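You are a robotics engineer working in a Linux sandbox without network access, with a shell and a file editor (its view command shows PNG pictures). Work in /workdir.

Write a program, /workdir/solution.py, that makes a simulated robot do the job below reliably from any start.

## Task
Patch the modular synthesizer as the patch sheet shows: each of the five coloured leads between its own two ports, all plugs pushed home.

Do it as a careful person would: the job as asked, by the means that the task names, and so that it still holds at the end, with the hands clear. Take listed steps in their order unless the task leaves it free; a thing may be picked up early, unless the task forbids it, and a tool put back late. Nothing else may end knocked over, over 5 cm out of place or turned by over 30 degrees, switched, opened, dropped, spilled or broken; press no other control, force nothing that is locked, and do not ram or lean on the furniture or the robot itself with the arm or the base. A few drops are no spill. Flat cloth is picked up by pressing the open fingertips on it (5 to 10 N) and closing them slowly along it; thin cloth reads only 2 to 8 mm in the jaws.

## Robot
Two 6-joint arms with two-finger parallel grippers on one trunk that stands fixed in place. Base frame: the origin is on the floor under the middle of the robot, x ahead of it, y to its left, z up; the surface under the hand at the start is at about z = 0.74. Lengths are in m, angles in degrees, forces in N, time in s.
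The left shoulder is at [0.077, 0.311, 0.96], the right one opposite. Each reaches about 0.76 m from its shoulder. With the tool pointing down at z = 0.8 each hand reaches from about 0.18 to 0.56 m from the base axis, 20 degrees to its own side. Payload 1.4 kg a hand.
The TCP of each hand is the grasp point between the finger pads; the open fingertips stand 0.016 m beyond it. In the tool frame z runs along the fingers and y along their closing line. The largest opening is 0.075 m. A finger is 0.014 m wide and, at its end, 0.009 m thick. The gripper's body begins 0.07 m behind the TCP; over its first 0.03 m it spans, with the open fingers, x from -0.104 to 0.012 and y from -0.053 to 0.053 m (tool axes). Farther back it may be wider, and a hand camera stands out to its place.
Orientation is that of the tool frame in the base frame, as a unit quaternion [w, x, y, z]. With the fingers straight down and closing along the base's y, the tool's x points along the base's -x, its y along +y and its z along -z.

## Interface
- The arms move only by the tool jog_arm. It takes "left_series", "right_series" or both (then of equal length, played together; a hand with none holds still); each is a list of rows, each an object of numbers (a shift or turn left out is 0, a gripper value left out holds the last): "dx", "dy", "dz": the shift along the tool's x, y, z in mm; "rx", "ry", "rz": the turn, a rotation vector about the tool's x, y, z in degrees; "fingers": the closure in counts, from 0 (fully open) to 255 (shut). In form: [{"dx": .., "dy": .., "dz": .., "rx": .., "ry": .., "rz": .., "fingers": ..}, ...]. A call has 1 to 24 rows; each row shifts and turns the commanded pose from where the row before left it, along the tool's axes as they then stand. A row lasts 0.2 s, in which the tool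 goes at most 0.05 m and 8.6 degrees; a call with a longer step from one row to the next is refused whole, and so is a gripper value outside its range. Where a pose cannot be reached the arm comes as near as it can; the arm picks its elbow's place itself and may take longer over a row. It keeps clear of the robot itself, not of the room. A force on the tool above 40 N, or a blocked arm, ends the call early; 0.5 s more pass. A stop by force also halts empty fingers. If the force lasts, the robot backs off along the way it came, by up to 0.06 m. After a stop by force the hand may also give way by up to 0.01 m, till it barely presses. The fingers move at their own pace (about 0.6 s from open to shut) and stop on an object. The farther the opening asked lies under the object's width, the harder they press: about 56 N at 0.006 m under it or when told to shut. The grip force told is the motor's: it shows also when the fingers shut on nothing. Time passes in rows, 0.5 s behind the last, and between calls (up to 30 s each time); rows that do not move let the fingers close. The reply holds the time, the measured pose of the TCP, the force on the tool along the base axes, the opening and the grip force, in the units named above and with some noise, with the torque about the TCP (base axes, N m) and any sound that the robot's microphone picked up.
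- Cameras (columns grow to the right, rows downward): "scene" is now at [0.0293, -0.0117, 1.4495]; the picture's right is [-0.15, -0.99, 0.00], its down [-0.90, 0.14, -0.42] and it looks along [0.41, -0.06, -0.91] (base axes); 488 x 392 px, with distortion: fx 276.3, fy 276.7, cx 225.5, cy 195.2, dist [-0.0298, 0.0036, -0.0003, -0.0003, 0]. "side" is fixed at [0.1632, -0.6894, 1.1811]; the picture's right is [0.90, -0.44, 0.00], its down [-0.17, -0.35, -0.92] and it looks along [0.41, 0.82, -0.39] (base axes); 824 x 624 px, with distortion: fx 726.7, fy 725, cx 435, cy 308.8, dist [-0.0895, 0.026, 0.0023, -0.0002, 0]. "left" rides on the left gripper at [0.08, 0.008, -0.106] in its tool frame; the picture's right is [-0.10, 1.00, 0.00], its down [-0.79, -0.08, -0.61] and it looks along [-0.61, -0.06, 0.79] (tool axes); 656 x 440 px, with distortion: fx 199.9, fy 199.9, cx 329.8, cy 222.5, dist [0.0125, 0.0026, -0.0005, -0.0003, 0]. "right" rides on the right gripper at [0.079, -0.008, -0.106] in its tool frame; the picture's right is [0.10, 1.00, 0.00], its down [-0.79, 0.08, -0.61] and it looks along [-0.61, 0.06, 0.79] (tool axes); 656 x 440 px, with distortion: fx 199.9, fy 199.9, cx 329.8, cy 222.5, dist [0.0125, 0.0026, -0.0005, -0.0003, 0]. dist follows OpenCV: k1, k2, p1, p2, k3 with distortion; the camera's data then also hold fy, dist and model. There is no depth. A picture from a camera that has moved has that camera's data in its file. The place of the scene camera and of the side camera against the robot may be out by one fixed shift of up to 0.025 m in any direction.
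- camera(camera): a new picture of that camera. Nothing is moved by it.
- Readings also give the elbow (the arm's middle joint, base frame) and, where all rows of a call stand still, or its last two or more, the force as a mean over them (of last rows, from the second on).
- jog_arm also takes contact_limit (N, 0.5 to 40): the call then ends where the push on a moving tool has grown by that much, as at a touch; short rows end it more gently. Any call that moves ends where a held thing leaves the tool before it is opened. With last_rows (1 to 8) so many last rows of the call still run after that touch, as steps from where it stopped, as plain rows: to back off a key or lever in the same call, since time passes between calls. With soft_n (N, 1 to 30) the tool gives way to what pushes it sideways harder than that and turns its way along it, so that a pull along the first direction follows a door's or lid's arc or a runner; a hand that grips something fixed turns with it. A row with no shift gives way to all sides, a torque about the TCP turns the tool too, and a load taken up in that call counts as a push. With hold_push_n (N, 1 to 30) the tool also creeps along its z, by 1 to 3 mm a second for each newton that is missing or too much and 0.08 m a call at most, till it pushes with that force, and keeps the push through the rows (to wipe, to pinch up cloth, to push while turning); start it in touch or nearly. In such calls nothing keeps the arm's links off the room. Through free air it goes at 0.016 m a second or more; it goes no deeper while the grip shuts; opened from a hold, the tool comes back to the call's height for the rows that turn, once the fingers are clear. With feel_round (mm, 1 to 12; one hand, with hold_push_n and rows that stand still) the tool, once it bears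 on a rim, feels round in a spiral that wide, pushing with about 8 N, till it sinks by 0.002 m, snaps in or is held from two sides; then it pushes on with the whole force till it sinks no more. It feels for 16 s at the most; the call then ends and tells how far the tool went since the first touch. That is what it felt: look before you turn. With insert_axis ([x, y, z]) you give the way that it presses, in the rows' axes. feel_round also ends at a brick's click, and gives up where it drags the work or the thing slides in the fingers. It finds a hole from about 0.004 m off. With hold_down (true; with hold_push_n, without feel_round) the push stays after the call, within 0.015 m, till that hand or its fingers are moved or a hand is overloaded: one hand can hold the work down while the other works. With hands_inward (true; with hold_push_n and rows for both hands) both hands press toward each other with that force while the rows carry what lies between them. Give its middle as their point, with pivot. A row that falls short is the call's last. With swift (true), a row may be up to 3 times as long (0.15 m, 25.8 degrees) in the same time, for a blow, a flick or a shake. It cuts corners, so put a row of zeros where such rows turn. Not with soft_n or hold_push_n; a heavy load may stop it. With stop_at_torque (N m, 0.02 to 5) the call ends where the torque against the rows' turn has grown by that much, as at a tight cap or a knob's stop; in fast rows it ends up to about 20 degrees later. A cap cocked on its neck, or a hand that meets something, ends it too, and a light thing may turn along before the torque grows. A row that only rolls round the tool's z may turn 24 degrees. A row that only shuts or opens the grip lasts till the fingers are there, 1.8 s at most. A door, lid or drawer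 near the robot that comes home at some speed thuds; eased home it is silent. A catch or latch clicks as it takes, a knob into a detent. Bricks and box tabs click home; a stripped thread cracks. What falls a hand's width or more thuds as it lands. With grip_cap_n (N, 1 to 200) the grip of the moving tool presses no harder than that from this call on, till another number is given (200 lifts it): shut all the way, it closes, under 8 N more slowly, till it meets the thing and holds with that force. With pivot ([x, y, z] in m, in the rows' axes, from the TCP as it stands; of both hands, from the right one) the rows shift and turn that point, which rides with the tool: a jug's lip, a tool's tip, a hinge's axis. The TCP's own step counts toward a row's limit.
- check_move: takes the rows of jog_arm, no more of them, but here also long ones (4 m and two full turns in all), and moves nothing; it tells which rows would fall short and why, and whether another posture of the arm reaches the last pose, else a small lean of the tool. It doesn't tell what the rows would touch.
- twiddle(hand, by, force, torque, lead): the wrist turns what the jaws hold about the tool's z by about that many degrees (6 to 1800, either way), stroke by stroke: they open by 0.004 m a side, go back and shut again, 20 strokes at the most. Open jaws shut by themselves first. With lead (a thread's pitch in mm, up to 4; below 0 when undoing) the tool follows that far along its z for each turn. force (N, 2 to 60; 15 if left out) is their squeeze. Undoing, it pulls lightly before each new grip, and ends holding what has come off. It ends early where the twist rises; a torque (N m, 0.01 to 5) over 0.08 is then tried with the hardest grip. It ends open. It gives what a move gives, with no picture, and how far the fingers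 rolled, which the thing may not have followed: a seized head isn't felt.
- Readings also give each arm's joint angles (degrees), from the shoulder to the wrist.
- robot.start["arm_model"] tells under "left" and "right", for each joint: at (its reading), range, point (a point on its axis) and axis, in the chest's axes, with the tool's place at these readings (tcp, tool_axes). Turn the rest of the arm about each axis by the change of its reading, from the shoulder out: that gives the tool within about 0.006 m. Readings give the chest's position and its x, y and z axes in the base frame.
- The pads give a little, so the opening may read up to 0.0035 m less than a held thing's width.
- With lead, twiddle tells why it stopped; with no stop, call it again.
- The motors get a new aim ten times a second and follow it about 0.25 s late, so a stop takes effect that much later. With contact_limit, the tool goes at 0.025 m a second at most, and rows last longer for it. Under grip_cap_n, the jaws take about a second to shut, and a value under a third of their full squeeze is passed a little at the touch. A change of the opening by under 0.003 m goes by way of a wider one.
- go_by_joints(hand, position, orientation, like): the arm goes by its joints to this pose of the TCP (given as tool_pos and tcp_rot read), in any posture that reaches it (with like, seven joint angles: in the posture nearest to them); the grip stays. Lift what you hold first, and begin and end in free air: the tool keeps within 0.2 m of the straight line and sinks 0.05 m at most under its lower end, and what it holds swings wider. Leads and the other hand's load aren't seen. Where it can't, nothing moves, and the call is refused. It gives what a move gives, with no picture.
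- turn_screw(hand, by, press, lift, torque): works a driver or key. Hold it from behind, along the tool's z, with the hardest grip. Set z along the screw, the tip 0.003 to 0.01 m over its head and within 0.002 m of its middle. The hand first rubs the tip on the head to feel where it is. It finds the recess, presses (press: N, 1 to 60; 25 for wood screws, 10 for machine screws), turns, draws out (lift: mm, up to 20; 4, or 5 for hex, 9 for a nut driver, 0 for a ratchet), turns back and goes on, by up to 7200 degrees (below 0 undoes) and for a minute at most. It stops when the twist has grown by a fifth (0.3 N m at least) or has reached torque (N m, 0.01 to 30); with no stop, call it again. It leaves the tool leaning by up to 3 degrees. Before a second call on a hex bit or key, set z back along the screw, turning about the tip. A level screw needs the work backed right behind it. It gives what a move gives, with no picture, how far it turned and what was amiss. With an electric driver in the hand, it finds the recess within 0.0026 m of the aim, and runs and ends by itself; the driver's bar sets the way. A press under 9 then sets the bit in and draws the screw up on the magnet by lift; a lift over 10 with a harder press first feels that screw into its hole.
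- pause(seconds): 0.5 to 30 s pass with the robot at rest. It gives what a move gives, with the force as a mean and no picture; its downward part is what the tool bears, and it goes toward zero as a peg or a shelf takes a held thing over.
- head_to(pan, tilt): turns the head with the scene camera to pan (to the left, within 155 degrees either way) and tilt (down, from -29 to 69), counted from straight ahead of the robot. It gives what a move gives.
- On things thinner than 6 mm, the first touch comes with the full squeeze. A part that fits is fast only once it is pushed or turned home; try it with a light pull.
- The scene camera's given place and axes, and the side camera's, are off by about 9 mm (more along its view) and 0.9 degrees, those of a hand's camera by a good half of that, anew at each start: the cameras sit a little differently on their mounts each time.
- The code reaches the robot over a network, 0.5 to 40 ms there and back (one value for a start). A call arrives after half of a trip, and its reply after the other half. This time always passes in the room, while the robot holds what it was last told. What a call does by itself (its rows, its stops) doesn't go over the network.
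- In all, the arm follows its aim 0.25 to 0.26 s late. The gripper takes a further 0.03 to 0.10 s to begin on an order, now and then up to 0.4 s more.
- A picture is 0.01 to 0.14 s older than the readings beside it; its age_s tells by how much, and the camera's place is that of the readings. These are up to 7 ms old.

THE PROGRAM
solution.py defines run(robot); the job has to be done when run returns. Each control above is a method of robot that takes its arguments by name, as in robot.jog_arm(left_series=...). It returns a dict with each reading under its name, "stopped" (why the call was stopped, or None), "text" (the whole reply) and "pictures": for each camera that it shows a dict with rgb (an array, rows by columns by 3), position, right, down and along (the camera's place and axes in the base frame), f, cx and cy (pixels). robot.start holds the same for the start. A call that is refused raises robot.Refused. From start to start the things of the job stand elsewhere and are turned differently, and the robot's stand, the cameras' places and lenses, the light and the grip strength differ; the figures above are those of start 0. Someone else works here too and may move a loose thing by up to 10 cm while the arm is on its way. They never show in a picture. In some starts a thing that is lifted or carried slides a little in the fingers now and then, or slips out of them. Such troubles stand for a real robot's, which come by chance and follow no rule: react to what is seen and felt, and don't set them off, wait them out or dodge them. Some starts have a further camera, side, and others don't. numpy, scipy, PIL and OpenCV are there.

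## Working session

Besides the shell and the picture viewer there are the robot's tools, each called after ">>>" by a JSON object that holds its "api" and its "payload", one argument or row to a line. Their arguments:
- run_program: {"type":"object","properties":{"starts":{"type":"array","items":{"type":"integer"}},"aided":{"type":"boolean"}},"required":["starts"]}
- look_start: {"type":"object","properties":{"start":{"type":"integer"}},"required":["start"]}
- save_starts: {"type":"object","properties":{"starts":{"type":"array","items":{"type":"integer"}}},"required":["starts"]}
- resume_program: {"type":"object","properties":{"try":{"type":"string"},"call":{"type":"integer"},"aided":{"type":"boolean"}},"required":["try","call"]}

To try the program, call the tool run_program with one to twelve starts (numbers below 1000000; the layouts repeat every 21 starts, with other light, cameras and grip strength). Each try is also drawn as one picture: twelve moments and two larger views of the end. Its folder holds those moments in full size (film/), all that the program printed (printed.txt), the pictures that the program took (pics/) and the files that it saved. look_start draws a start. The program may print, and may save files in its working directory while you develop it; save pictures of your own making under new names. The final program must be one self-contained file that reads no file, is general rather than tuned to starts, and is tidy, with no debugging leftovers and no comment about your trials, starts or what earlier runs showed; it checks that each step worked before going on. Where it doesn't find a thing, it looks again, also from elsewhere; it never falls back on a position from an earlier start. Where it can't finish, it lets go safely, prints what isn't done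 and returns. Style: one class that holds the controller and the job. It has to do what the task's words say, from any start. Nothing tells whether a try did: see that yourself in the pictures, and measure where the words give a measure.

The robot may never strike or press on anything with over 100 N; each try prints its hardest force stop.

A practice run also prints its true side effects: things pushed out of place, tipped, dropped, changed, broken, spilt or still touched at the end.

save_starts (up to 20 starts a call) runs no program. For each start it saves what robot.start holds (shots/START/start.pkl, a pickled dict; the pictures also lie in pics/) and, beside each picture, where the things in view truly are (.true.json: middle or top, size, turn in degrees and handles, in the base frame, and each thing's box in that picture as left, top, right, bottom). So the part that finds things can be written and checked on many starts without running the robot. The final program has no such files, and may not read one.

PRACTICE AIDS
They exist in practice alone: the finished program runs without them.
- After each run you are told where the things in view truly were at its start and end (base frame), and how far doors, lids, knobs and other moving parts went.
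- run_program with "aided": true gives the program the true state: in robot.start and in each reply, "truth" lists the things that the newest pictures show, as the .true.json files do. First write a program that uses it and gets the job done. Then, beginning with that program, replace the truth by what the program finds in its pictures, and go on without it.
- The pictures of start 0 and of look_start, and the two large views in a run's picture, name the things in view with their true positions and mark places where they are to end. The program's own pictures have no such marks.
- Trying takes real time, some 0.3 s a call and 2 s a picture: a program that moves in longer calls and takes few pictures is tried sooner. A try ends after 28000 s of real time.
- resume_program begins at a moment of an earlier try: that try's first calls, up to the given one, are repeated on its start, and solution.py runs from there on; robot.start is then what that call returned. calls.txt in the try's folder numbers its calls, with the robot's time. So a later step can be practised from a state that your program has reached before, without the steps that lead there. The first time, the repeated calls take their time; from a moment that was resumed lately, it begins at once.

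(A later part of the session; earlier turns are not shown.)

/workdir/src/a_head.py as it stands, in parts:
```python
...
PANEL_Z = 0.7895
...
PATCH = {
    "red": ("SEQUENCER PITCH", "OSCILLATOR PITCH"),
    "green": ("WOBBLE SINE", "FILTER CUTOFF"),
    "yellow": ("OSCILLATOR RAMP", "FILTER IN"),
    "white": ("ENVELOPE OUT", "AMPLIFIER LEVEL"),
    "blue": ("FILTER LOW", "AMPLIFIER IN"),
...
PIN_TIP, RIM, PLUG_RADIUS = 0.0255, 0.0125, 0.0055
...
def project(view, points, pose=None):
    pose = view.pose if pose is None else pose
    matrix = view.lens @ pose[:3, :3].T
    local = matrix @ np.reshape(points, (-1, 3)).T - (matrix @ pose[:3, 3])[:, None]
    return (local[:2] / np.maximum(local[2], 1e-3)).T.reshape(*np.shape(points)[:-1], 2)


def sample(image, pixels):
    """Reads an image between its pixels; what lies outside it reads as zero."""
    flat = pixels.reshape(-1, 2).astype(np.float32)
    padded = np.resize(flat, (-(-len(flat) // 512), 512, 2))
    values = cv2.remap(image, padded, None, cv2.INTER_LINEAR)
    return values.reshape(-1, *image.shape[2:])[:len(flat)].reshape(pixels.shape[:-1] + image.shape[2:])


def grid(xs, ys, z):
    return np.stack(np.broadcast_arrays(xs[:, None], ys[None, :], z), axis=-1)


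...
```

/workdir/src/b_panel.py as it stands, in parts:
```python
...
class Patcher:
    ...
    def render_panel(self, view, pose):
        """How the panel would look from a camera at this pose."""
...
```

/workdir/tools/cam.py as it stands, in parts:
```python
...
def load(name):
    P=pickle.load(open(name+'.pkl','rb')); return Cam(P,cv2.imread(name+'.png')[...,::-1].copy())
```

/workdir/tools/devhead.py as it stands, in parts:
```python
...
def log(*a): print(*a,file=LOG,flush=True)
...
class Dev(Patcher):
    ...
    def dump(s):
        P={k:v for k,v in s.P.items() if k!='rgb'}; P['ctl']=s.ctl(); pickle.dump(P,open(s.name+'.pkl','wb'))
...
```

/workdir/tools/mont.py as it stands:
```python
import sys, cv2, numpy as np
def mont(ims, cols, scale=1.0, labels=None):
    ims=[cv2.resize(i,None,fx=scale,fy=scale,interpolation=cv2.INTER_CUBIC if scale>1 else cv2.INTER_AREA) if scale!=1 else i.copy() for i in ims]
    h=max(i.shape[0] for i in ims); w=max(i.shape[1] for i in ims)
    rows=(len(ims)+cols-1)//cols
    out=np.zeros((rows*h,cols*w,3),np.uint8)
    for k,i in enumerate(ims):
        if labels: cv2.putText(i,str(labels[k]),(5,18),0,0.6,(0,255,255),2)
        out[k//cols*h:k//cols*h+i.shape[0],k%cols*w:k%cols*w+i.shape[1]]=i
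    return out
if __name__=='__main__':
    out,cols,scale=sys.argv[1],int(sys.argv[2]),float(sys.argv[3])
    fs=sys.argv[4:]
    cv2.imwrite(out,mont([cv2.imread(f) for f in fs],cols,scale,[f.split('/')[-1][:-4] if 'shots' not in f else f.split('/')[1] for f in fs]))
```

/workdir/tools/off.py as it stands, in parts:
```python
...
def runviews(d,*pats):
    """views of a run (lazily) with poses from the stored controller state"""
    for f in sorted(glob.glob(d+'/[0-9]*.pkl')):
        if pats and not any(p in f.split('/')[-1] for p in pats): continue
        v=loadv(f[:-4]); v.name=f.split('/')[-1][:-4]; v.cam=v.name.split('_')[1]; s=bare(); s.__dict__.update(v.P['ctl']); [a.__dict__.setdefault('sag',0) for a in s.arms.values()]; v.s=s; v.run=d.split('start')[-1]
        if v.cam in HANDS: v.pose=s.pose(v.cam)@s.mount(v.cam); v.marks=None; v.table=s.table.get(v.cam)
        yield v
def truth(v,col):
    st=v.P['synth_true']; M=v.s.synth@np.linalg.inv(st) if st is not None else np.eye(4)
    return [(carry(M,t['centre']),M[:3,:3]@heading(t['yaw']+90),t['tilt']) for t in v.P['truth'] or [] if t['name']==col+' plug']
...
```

>>> {"api": "run_program", "payload": {
  "starts": [186,171,192,193,194,195],
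  "aided": true
}}

```text
start 186: the program ran to its end; ended at 921 s after 649 calls; force stops 0; side effects: ms yellow lead b is still touched; picture: runs/046_start186/film.png
truly, at the start (base frame, m): red synth lead middle [0.319, -0.106, 0.744]; red plug middle [0.41, -0.072, 0.746], turned -81.0 degrees; red plug middle [0.416, -0.113, 0.746], turned -84.0 degrees; yellow synth lead middle [0.32, 0.139, 0.743]; yellow plug middle [0.408, 0.181, 0.746], turned -77.0 degrees; yellow plug middle [0.417, 0.14, 0.746], turned -77.0 degrees; green synth lead middle [0.306, -0.158, 0.744]; green plug middle [0.403, -0.166, 0.746], turned -108.0 degrees; green plug middle [0.393, -0.205, 0.746], turned -107.0 degrees; blue synth lead middle [0.314, 0.03, 0.744]; blue plug middle [0.399, 0.087, 0.746], turned -66.0 degrees; blue plug middle [0.403, 0.052, 0.746], turned -60.0 degrees; white synth lead middle [0.295, -0.027, 0.744]; white plug middle [0.386, -0.005, 0.746], turned -91.0 degrees; white plug middle [0.395, -0.038, 0.746], turned -86.0 degrees; short block middle [0.385, 0.318, 0.767], turned -86.0 degrees
truly, at the end (base frame, m): red synth lead middle [0.318, -0.105, 0.744]; red plug middle [0.41, -0.071, 0.746], turned -83.0 degrees; red plug middle [0.416, -0.113, 0.746], turned -83.0 degrees; yellow synth lead middle [0.504, 0.001, 0.848]; yellow plug middle [0.493, 0.073, 0.803], turned 67.0 degrees; yellow plug middle [0.487, -0.028, 0.871], turned 122.0 degrees; green synth lead middle [0.306, -0.158, 0.744]; green plug middle [0.403, -0.166, 0.746], turned -108.0 degrees; green plug middle [0.393, -0.205, 0.746], turned -107.0 degrees; blue synth lead middle [0.314, 0.03, 0.744]; blue plug middle [0.399, 0.087, 0.746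], turned -66.0 degrees; blue plug middle [0.403, 0.052, 0.746], turned -60.0 degrees; white synth lead middle [0.295, -0.027, 0.744]; white plug middle [0.386, -0.004, 0.746], turned -90.0 degrees; white plug middle [0.395, -0.038, 0.746], turned -86.0 degrees; modular synthesizer middle [0.546, -0.023, 0.766], turned -90.0 degrees
truly, parts that move: brown mailer left inner wall turns from 90 (shut) to 0 (open) degrees: -0 at the start, -0 to -0 on the way, -0 at the end
1 921.0

start 171: the program ran to its end; ended at 854 s after 561 calls; force stops 0; side effects: ms yellow lead b is still touched; picture: runs/046_start171/film.png
truly, at the start (base frame, m): red synth lead middle [0.306, 0.024, 0.743]; red plug middle [0.402, 0.037, 0.746], turned -95.0 degrees; red plug middle [0.399, -0.005, 0.746], turned -95.0 degrees; yellow synth lead middle [0.297, 0.285, 0.743]; yellow plug middle [0.387, 0.323, 0.746], turned -79.0 degrees; yellow plug middle [0.395, 0.282, 0.746], turned -79.0 degrees; green synth lead middle [0.308, -0.074, 0.743]; green plug middle [0.406, -0.082, 0.746], turned -107.0 degrees; green plug middle [0.393, -0.122, 0.746], turned -107.0 degrees; blue synth lead middle [0.306, 0.188, 0.743]; blue plug middle [0.402, 0.207, 0.746], turned -91.0 degrees; blue plug middle [0.401, 0.165, 0.746], turned -91.0 degrees; white synth lead middle [0.297, 0.093, 0.743]; white plug middle [0.393, 0.115, 0.746], turned -89.0 degrees; white plug middle [0.393, 0.073, 0.746], turned -89.0 degrees; brown mailer left front ear middle [0.304, -0.368, 0.741], turned to -0.0 degrees (shut 90.0, open 0.0)
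truly, at the end (base frame, m): red synth lead middle [0.306, 0.024, 0.743]; red plug middle [0.402, 0.037, 0.746], turned -95.0 degrees; red plug middle [0.399, -0.004, 0.746], turned -95.0 degrees; yellow synth lead middle [0.53, 0.08, 0.858]; yellow plug middle [0.496, 0.15, 0.803], turned 72.0 degrees; yellow plug middle [0.502, 0.053, 0.879], turned 120.0 degrees; green synth lead middle [0.308, -0.074, 0.743]; green plug middle [0.406, -0.082, 0.746], turned -107.0 degrees; green plug middle [0.393, -0.123, 0.746], turned -108.0 degrees; blue synth lead middle [0.306, 0.188, 0.743]; blue plug middle [0.402, 0.207, 0.746], turned -91.0 degrees; blue plug middle [0.401, 0.165, 0.746], turned -91.0 degrees; white synth lead middle [0.297, 0.093, 0.743]; white plug middle [0.393, 0.115, 0.746], turned -89.0 degrees; white plug middle [0.393, 0.073, 0.746], turned -89.0 degrees; modular synthesizer middle [0.552, 0.056, 0.766], turned -88.0 degrees
truly, parts that move: brown mailer left front ear turns from 90 (shut) to 0 (open) degrees: -0 at the start, -0 to -0 on the way, -0 at the end; brown mailer left inner wall turns from 90 (shut) to 0 (open) degrees: -0 at the start, -0 to -0 on the way, -0 at the end; brown mailer left wall top turns from 90 (shut) to 0 (open) degrees: -0 at the start, -0 to -0 on the way, -0 at the end
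1 854.2

start 192: the program ran to its end; ended at 722 s after 439 calls; force stops 0; side effects: ms yellow lead b is still touched; picture: runs/046_start192/film.png
truly, at the start (base frame, m): red synth lead middle [0.306, 0.024, 0.743]; red plug middle [0.402, 0.037, 0.746], turned -95.0 degrees; red plug middle [0.399, -0.005, 0.746], turned -95.0 degrees; yellow synth lead middle [0.297, 0.285, 0.743]; yellow plug middle [0.387, 0.323, 0.746], turned -79.0 degrees; yellow plug middle [0.395, 0.282, 0.746], turned -79.0 degrees; green synth lead middle [0.308, -0.074, 0.743]; green plug middle [0.406, -0.082, 0.746], turned -107.0 degrees; green plug middle [0.393, -0.122, 0.746], turned -107.0 degrees; blue synth lead middle [0.306, 0.188, 0.743]; blue plug middle [0.402, 0.207, 0.746], turned -91.0 degrees; blue plug middle [0.401, 0.165, 0.746], turned -91.0 degrees; white synth lead middle [0.297, 0.093, 0.743]; white plug middle [0.393, 0.115, 0.746], turned -89.0 degrees; white plug middle [0.393, 0.073, 0.746], turned -89.0 degrees; short block middle [0.385, 0.418, 0.767], turned -86.0 degrees
truly, at the end (base frame, m): red synth lead middle [0.305, 0.025, 0.743]; red plug middle [0.402, 0.037, 0.746], turned -95.0 degrees; red plug middle [0.399, -0.001, 0.746], turned -96.0 degrees; yellow synth lead middle [0.488, 0.079, 0.846]; yellow plug middle [0.496, 0.15, 0.803], turned 59.0 degrees; yellow plug middle [0.501, 0.051, 0.88], turned 119.0 degrees; green synth lead middle [0.308, -0.074, 0.743]; green plug middle [0.406, -0.082, 0.746], turned -107.0 degrees; green plug middle [0.393, -0.122, 0.746], turned -107.0 degrees; blue synth lead middle [0.306, 0.188, 0.743]; blue plug middle [0.402, 0.207, 0.746], turned -91.0 degrees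; blue plug middle [0.401, 0.165, 0.746], turned -91.0 degrees; white synth lead middle [0.297, 0.093, 0.743]; white plug middle [0.393, 0.115, 0.746], turned -89.0 degrees; white plug middle [0.393, 0.073, 0.746], turned -89.0 degrees; modular synthesizer middle [0.552, 0.056, 0.766], turned -88.0 degrees
truly, parts that move: brown mailer left inner wall turns from 90 (shut) to 0 (open) degrees: -0 at the start, -0 to -0 on the way, -0 at the end; brown mailer left wall top turns from 90 (shut) to 0 (open) degrees: -0 at the start, -0 to -0 on the way, -0 at the end
1 721.9

start 193: the program ran to its end; ended at 1131 s after 904 calls; force stops 0; side effects: ms yellow lead a is still touched; picture: runs/046_start193/film.png
truly, at the start (base frame, m): red synth lead middle [0.288, -0.089, 0.743]; red plug middle [0.383, -0.069, 0.746], turned -91.0 degrees; red plug middle [0.383, -0.111, 0.746], turned -91.0 degrees; yellow synth lead middle [0.443, 0.225, 0.743]; yellow plug middle [0.541, 0.229, 0.746], turned -100.0 degrees; yellow plug middle [0.534, 0.188, 0.746], turned -100.0 degrees; green synth lead middle [0.291, -0.232, 0.743]; green plug middle [0.365, -0.167, 0.746], turned -61.0 degrees; green plug middle [0.385, -0.204, 0.746], turned -61.0 degrees; blue synth lead middle [0.288, 0.075, 0.743]; blue plug middle [0.375, 0.119, 0.746], turned -75.0 degrees; blue plug middle [0.386, 0.079, 0.746], turned -75.0 degrees; white synth lead middle [0.316, -0.009, 0.743]; white plug middle [0.409, 0.024, 0.746], turned -83.0 degrees; white plug middle [0.414, -0.018, 0.746], turned -83.0 degrees; low block middle [0.305, 0.395, 0.755], turned -86.0 degrees
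truly, at the end (base frame, m): red synth lead middle [0.288, -0.089, 0.743]; red plug middle [0.383, -0.069, 0.746], turned -89.0 degrees; red plug middle [0.383, -0.111, 0.746], turned -91.0 degrees; yellow synth lead middle [0.469, 0.001, 0.852]; yellow plug middle [0.485, -0.055, 0.874], turned 121.0 degrees; yellow plug middle [0.494, 0.048, 0.802], turned 27.0 degrees; green synth lead middle [0.291, -0.232, 0.743]; green plug middle [0.365, -0.167, 0.746], turned -61.0 degrees; green plug middle [0.385, -0.204, 0.746], turned -61.0 degrees; blue synth lead middle [0.288, 0.075, 0.743]; blue plug middle [0.375, 0.119, 0.746], turned -75.0 degrees; blue plug middle [0.386, 0.079, 0.746], turned -75.0 degrees; white synth lead middle [0.316, -0.009, 0.743]; white plug middle [0.409, 0.024, 0.746], turned -83.0 degrees; white plug middle [0.414, -0.018, 0.746], turned -83.0 degrees; modular synthesizer middle [0.55, -0.046, 0.766], turned -88.0 degrees
truly, parts that move: brown mailer left inner wall turns from 90 (shut) to 0 (open) degrees: -0 at the start, -0 to -0 on the way, -0 at the end
1 1130.7

start 194: the program ran to its end; ended at 1189 s after 951 calls; force stops 0; side effects: ms yellow lead b is still touched; picture: runs/046_start194/film.png
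truly, at the start (base frame, m): red synth lead middle [0.308, -0.126, 0.743]; red plug middle [0.4, -0.094, 0.746], turned -83.0 degrees; red plug middle [0.405, -0.136, 0.746], turned -83.0 degrees; yellow synth lead middle [0.301, 0.159, 0.743]; yellow plug middle [0.386, 0.208, 0.746], turned -72.0 degrees; yellow plug middle [0.398, 0.168, 0.746], turned -72.0 degrees; green synth lead middle [0.337, -0.245, 0.743]; green plug middle [0.428, -0.207, 0.746], turned -80.0 degrees; green plug middle [0.435, -0.248, 0.746], turned -80.0 degrees; blue synth lead middle [0.299, 0.087, 0.743]; blue plug middle [0.394, 0.112, 0.746], turned -87.0 degrees; blue plug middle [0.396, 0.07, 0.746], turned -87.0 degrees; white synth lead middle [0.318, -0.022, 0.743]; white plug middle [0.401, 0.03, 0.746], turned -71.0 degrees; white plug middle [0.415, -0.01, 0.746], turned -71.0 degrees; brown mailer left front ear middle [0.304, -0.468, 0.741], turned to -0.0 degrees (shut 90.0, open 0.0)
truly, at the end (base frame, m): red synth lead middle [0.308, -0.126, 0.743]; red plug middle [0.4, -0.094, 0.746], turned -83.0 degrees; red plug middle [0.405, -0.136, 0.746], turned -83.0 degrees; yellow synth lead middle [0.473, 0.048, 0.833]; yellow plug middle [0.499, 0.091, 0.803], turned 54.0 degrees; yellow plug middle [0.494, -0.011, 0.817], turned 76.0 degrees; green synth lead middle [0.337, -0.245, 0.743]; green plug middle [0.428, -0.207, 0.746], turned -80.0 degrees; green plug middle [0.435, -0.248, 0.746], turned -80.0 degrees; blue synth lead middle [0.299, 0.087, 0.743]; blue plug middle [0.394, 0.112, 0.746], turned -87.0 degrees; blue plug middle [0.396, 0.07, 0.746], turned -87.0 degrees; white synth lead middle [0.317, -0.019, 0.743]; white plug middle [0.401, 0.03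, 0.746], turned -71.0 degrees; white plug middle [0.413, -0.006, 0.746], turned -74.0 degrees; modular synthesizer middle [0.554, -0.004, 0.766], turned -88.0 degrees
truly, parts that move: brown mailer left front ear turns from 90 (shut) to 0 (open) degrees: -0 at the start, -0 to -0 on the way, -0 at the end; brown mailer left inner wall turns from 90 (shut) to 0 (open) degrees: -0 at the start, -0 to -0 on the way, -0 at the end
1 1188.7

start 195: the program ran to its end; ended at 891 s after 604 calls; force stops 0; side effects: ms yellow lead b is still touched; picture: runs/046_start195/film.png
truly, at the start (base frame, m): red synth lead middle [0.28, -0.151, 0.743]; red plug middle [0.375, -0.129, 0.746], turned -90.0 degrees; red plug middle [0.375, -0.171, 0.746], turned -90.0 degrees; yellow synth lead middle [0.277, 0.139, 0.743]; yellow plug middle [0.377, 0.163, 0.746], turned -83.0 degrees; yellow plug middle [0.368, 0.115, 0.746], turned -90.0 degrees; green synth lead middle [0.3, -0.234, 0.743]; green plug middle [0.397, -0.224, 0.746], turned -97.0 degrees; green plug middle [0.392, -0.266, 0.746], turned -97.0 degrees; blue synth lead middle [0.32, 0.053, 0.743]; blue plug middle [0.417, 0.048, 0.746], turned -103.0 degrees; blue plug middle [0.41, 0.013, 0.746], turned -103.0 degrees; white synth lead middle [0.323, -0.033, 0.743]; white plug middle [0.421, -0.042, 0.746], turned -108.0 degrees; white plug middle [0.408, -0.082, 0.746], turned -108.0 degrees; low block middle [0.305, 0.268, 0.755], turned -94.0 degrees
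truly, at the end (base frame, m): red synth lead middle [0.28, -0.151, 0.743]; red plug middle [0.375, -0.129, 0.746], turned -90.0 degrees; red plug middle [0.375, -0.171, 0.746], turned -90.0 degrees; yellow synth lead middle [0.51, -0.022, 0.86]; yellow plug middle [0.495, 0.048, 0.803], turned 64.0 degrees; yellow plug middle [0.494, -0.048, 0.884], turned 121.0 degrees; green synth lead middle [0.3, -0.234, 0.743]; green plug middle [0.397, -0.224, 0.746], turned -97.0 degrees; green plug middle [0.392, -0.266, 0.746], turned -97.0 degrees; blue synth lead middle [0.32, 0.053, 0.743]; blue plug middle [0.417, 0.048, 0.746], turned -103.0 degrees; blue plug middle [0.41, 0.013, 0.746], turned -105.0 degrees; white synth lead middle [0.323, -0.033, 0.743]; white plug middle [0.421, -0.042, 0.746], turned -108.0 degrees; white plug middle [0.408, -0.082, 0.746], turned -107.0 degrees; modular synthesizer middle [0.545, -0.049, 0.766], turned -91.0 degrees
truly, parts that move: brown mailer left inner wall turns from 90 (shut) to 0 (open) degrees: -0 at the start, -0 to -0 on the way, -0 at the end
1 891.5
```

```bash
cd /workdir; for d in runs/046_start*; do echo "# ${d:5} $(grep -h "RESULT\|^SB\|TRUE\|SETBACK\|^catch\|STOP" $d/log.txt | cut -c1-100 | tr '\n' ';') holes: $(grep '^hole right' $d/log.txt | awk '{printf "%s ",$4}') held: $(grep '^held right' $d/log.txt | sed -n '3p;$p' | cut -c11- | tr '\n' ' ')"; done; ls runs/046_*/*stuck.png | head -30
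```

```text
# 046_start171 catch [52. 63. 32.];RESULT 0:Y 1:Y 2:Y 3:Y 4:Y 5:n 6:Y 0:Y 1:Y 2:Y 4:Y 6:Y; holes: 3 1 1 1 1 1 1 4 11 2 3 2 1  held:  [ 3.   0.3 12.2] 60.7  [ 5.5  0.4 15.1] 58.4 
# 046_start186 catch [52. 65. 35.];RESULT 0:Y 1:Y 2:Y 3:Y 4:n 5:Y 6:H 0:H 1:Y 2:n 4:Y 6:Y; holes: 4 5 2 2 5 1 3 12 12 3 1 1 1  held:  [ 1.4  0.3 14.1] 61.5  [ 3.   0.4 14.8] 63.4 
# 046_start192 catch [52. 64. 35.];RESULT 0:Y 1:Y 2:Y 3:Y 4:Y 5:Y 6:Y 0:Y; holes: 6 7 1 1 1 1 1 2 5  held:  [ 3.6  0.3 12.5] 62.8  [ 0.3  0.3 14.9] 60.8 
# 046_start193 catch [85. 62. 31.];RESULT 0:Y 1:Y 2:Y 3:Y 4:H 5:n 6:H 0:H 1:H 2:H 4:H 6:n; holes: 1 1 3 1 4 12 1 12 12 12 12 12 6  held:  [ 4.   0.2 10.3] 60.0  [ 0.9  0.6 19.4] 63.4 
# 046_start194 catch [52. 63. 36.];TRUE [np.float64(0.0), np.float64(4.0)];RESULT 0:Y 1:Y 2:n 3:Y 4:Y 5:Y 6:Y 0:H 1:H 2:H 4:H 6:H; holes: 2 3 8 10 6 6 4 4 12 12 12 12 12  held:  [ 1.2  0.2 16.7] 59.9  [ 1.3  0.4 17.9] 58.4 
# 046_start195 catch [52. 64. 34.];TRUE [np.float64(0.0), np.float64(2.0)];RESULT 0:Y 1:n 2:Y 3:Y 4:n 5:Y 6:Y 0:Y 1:Y 2:n 4:Y 6:Y; holes: 6 1 4 3 1 6 4 4 3 2 1 5 4  held:  [ 2.1  0.3 13.3] 62.0  [ 4.1  0.2 17.2] 58.8 
runs/046_start194/038_right_stuck.png
runs/046_start194/039_left_stuck.png
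runs/046_start194/040_side_stuck.png
runs/046_start195/036_right_stuck.png
runs/046_start195/037_left_stuck.png
runs/046_start195/038_side_stuck.png
```

```bash
cd /workdir; python - <<'EOF'
import cv2,numpy as np
ims=[]
for f,box in (('046_start194/038_right_stuck',None),('046_start195/036_right_stuck',None),('045_start186/074_right_563',None),('045_start186/086_right_666',None),('044_start171/181_right_1025',None),('044_start171/193_right_1128',None)):
    import glob
    g=glob.glob('/workdir/runs/'+f.rsplit('_',1)[0]+'*.png')
    im=cv2.imread(g[0])[::-1,::-1]; c=im[150:330,220:420]; ims.append(cv2.resize(c,None,fx=2,fy=2,interpolation=cv2.INTER_CUBIC))
im=np.vstack([np.hstack(ims[:3]),np.hstack(ims[3:])]); cv2.imwrite('v/a.png',(255*(im/255)**0.7).astype(np.uint8))
EOF
```

```text
(no output)
```

View /workdir/v/a.png

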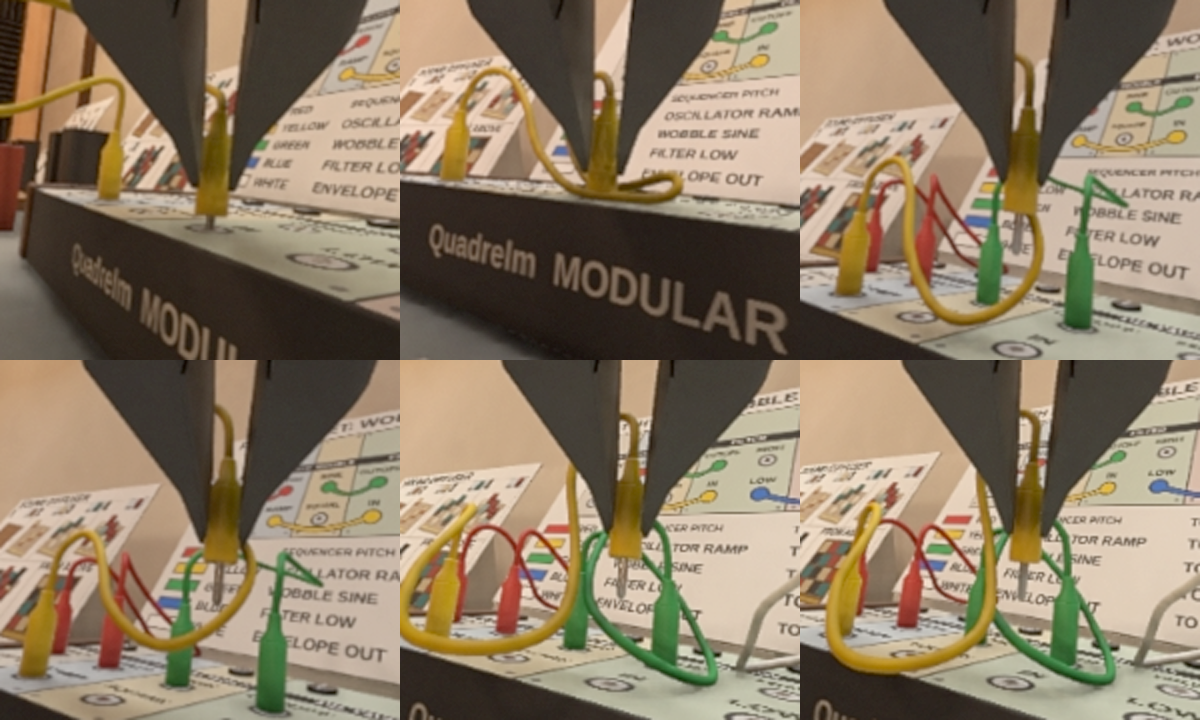

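```bash
cd /workdir; cat > tools/bare0.py <<'EOF'
exec(open('/workdir/tools/off.py').read())
import re
out=[]
for d in sys.argv[2:]:
  d='/workdir/runs/'+d; txt=open(d+'/log.txt').read()
  for k,blk in enumerate(re.findall(r'== check(.*?)checked',txt,re.S)):
    names=[m[0] for m in re.findall(r'look (\S+) (\d+)',blk)]
    for v in runviews(d,*names):
        s=v.s; E=s.render_panel(v,v.pose)
        for col in PATCH:
            for port in PATCH[col]:
                hole=s.hole(port); tz=[p[0] for p in truth(v,col) if np.linalg.norm((p[0]-hole)[:2])<0.008]; res=[]
                for half in (0.007,0.0105):
                    steps=np.arange(-half,half+1e-6,0.0007); px=project(v,hole+grid(steps,steps,0.0))
                    res.append(max(np.corrcoef(sample(v.grey,px+sh).ravel(),sample(E,px).ravel())[0,1] for sh in product((-1,-.5,0,.5,1),repeat=2)))
                steps=np.arange(-0.0105,0.0106,0.0007); px=project(v,hole+grid(steps,steps,0.0)); st2=np.arange(-0.0126,0.0127,0.0007)
                res.append(cv2.matchTemplate(sample(v.grey,project(v,hole+grid(st2,st2,0.0))),sample(E,px),cv2.TM_CCOEFF_NORMED).max())
                out.append((d.split('/')[-1],k,v.name,col,port,tz[0][2]-PANEL_Z-RIM if tz else None,res))
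pickle.dump(out,open(sys.argv[1],'wb'))
EOF
ls -d runs/04[45]_start* | sed 's/runs.//' | xargs -P 2 -I{} timeout 500 python tools/bare0.py /tmp/bare_{}.pkl {} 2>&1 | grep -v "Warn\|c /=" | tail -3
cat > tools/bare1.py <<'EOF'
import pickle,glob,collections,numpy as np
G=collections.defaultdict(list)
for f in sorted(glob.glob('/tmp/bare_*.pkl')):
    for r in pickle.load(open(f,'rb')): G[r[0],r[1],r[4],r[3]].append(r)
D=collections.defaultdict(list)
for k,rs in G.items():
    tz=[r[5] for r in rs if r[5] is not None]; tz=min(1,round(200*np.median(tz))) if tz else None
    R=np.nan_to_num(np.array([r[6] for r in rs])); D[k[3]=='white',tz].append(np.r_[R[:4].max(0),R.max(0),R[:4].mean(0)])
for k,v in D.items(): v=np.array(v); print(k,len(v),'\n  max',v.max(0).round(2),'\n  min',v.min(0).round(2))
EOF
python tools/bare1.py
```

```text
(False, 0) 234 
  max [0.5  0.72 0.72 0.62 0.74 0.75 0.15 0.55 0.56] 
  min [-0.19  0.36  0.36 -0.16  0.37  0.38 -0.22  0.29  0.28]
(False, None) 9 
  max [0.89 0.87 0.89 0.95 0.94 0.94 0.77 0.81 0.81] 
  min [0.65 0.56 0.56 0.89 0.84 0.85 0.39 0.45 0.43]
(True, 0) 56 
  max [0.7  0.77 0.77 0.76 0.83 0.84 0.46 0.69 0.69] 
  min [-0.13  0.44  0.49 -0.    0.44  0.49 -0.17  0.26  0.26]
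(False, 1) 5 
  max [0.58 0.77 0.79 0.6  0.77 0.79 0.47 0.63 0.64] 
  min [0.41 0.67 0.67 0.49 0.67 0.68 0.35 0.58 0.58]
(True, 1) 2 
  max [0.62 0.75 0.75 0.62 0.75 0.75 0.36 0.6  0.57] 
  min [0.51 0.58 0.58 0.51 0.58 0.58 0.1  0.37 0.37]
(True, None) 4 
  max [0.82 0.64 0.66 0.82 0.64 0.66 0.61 0.41 0.41] 
  min [0.48 0.47 0.48 0.48 0.47 0.48 0.18 0.25 0.24]
```

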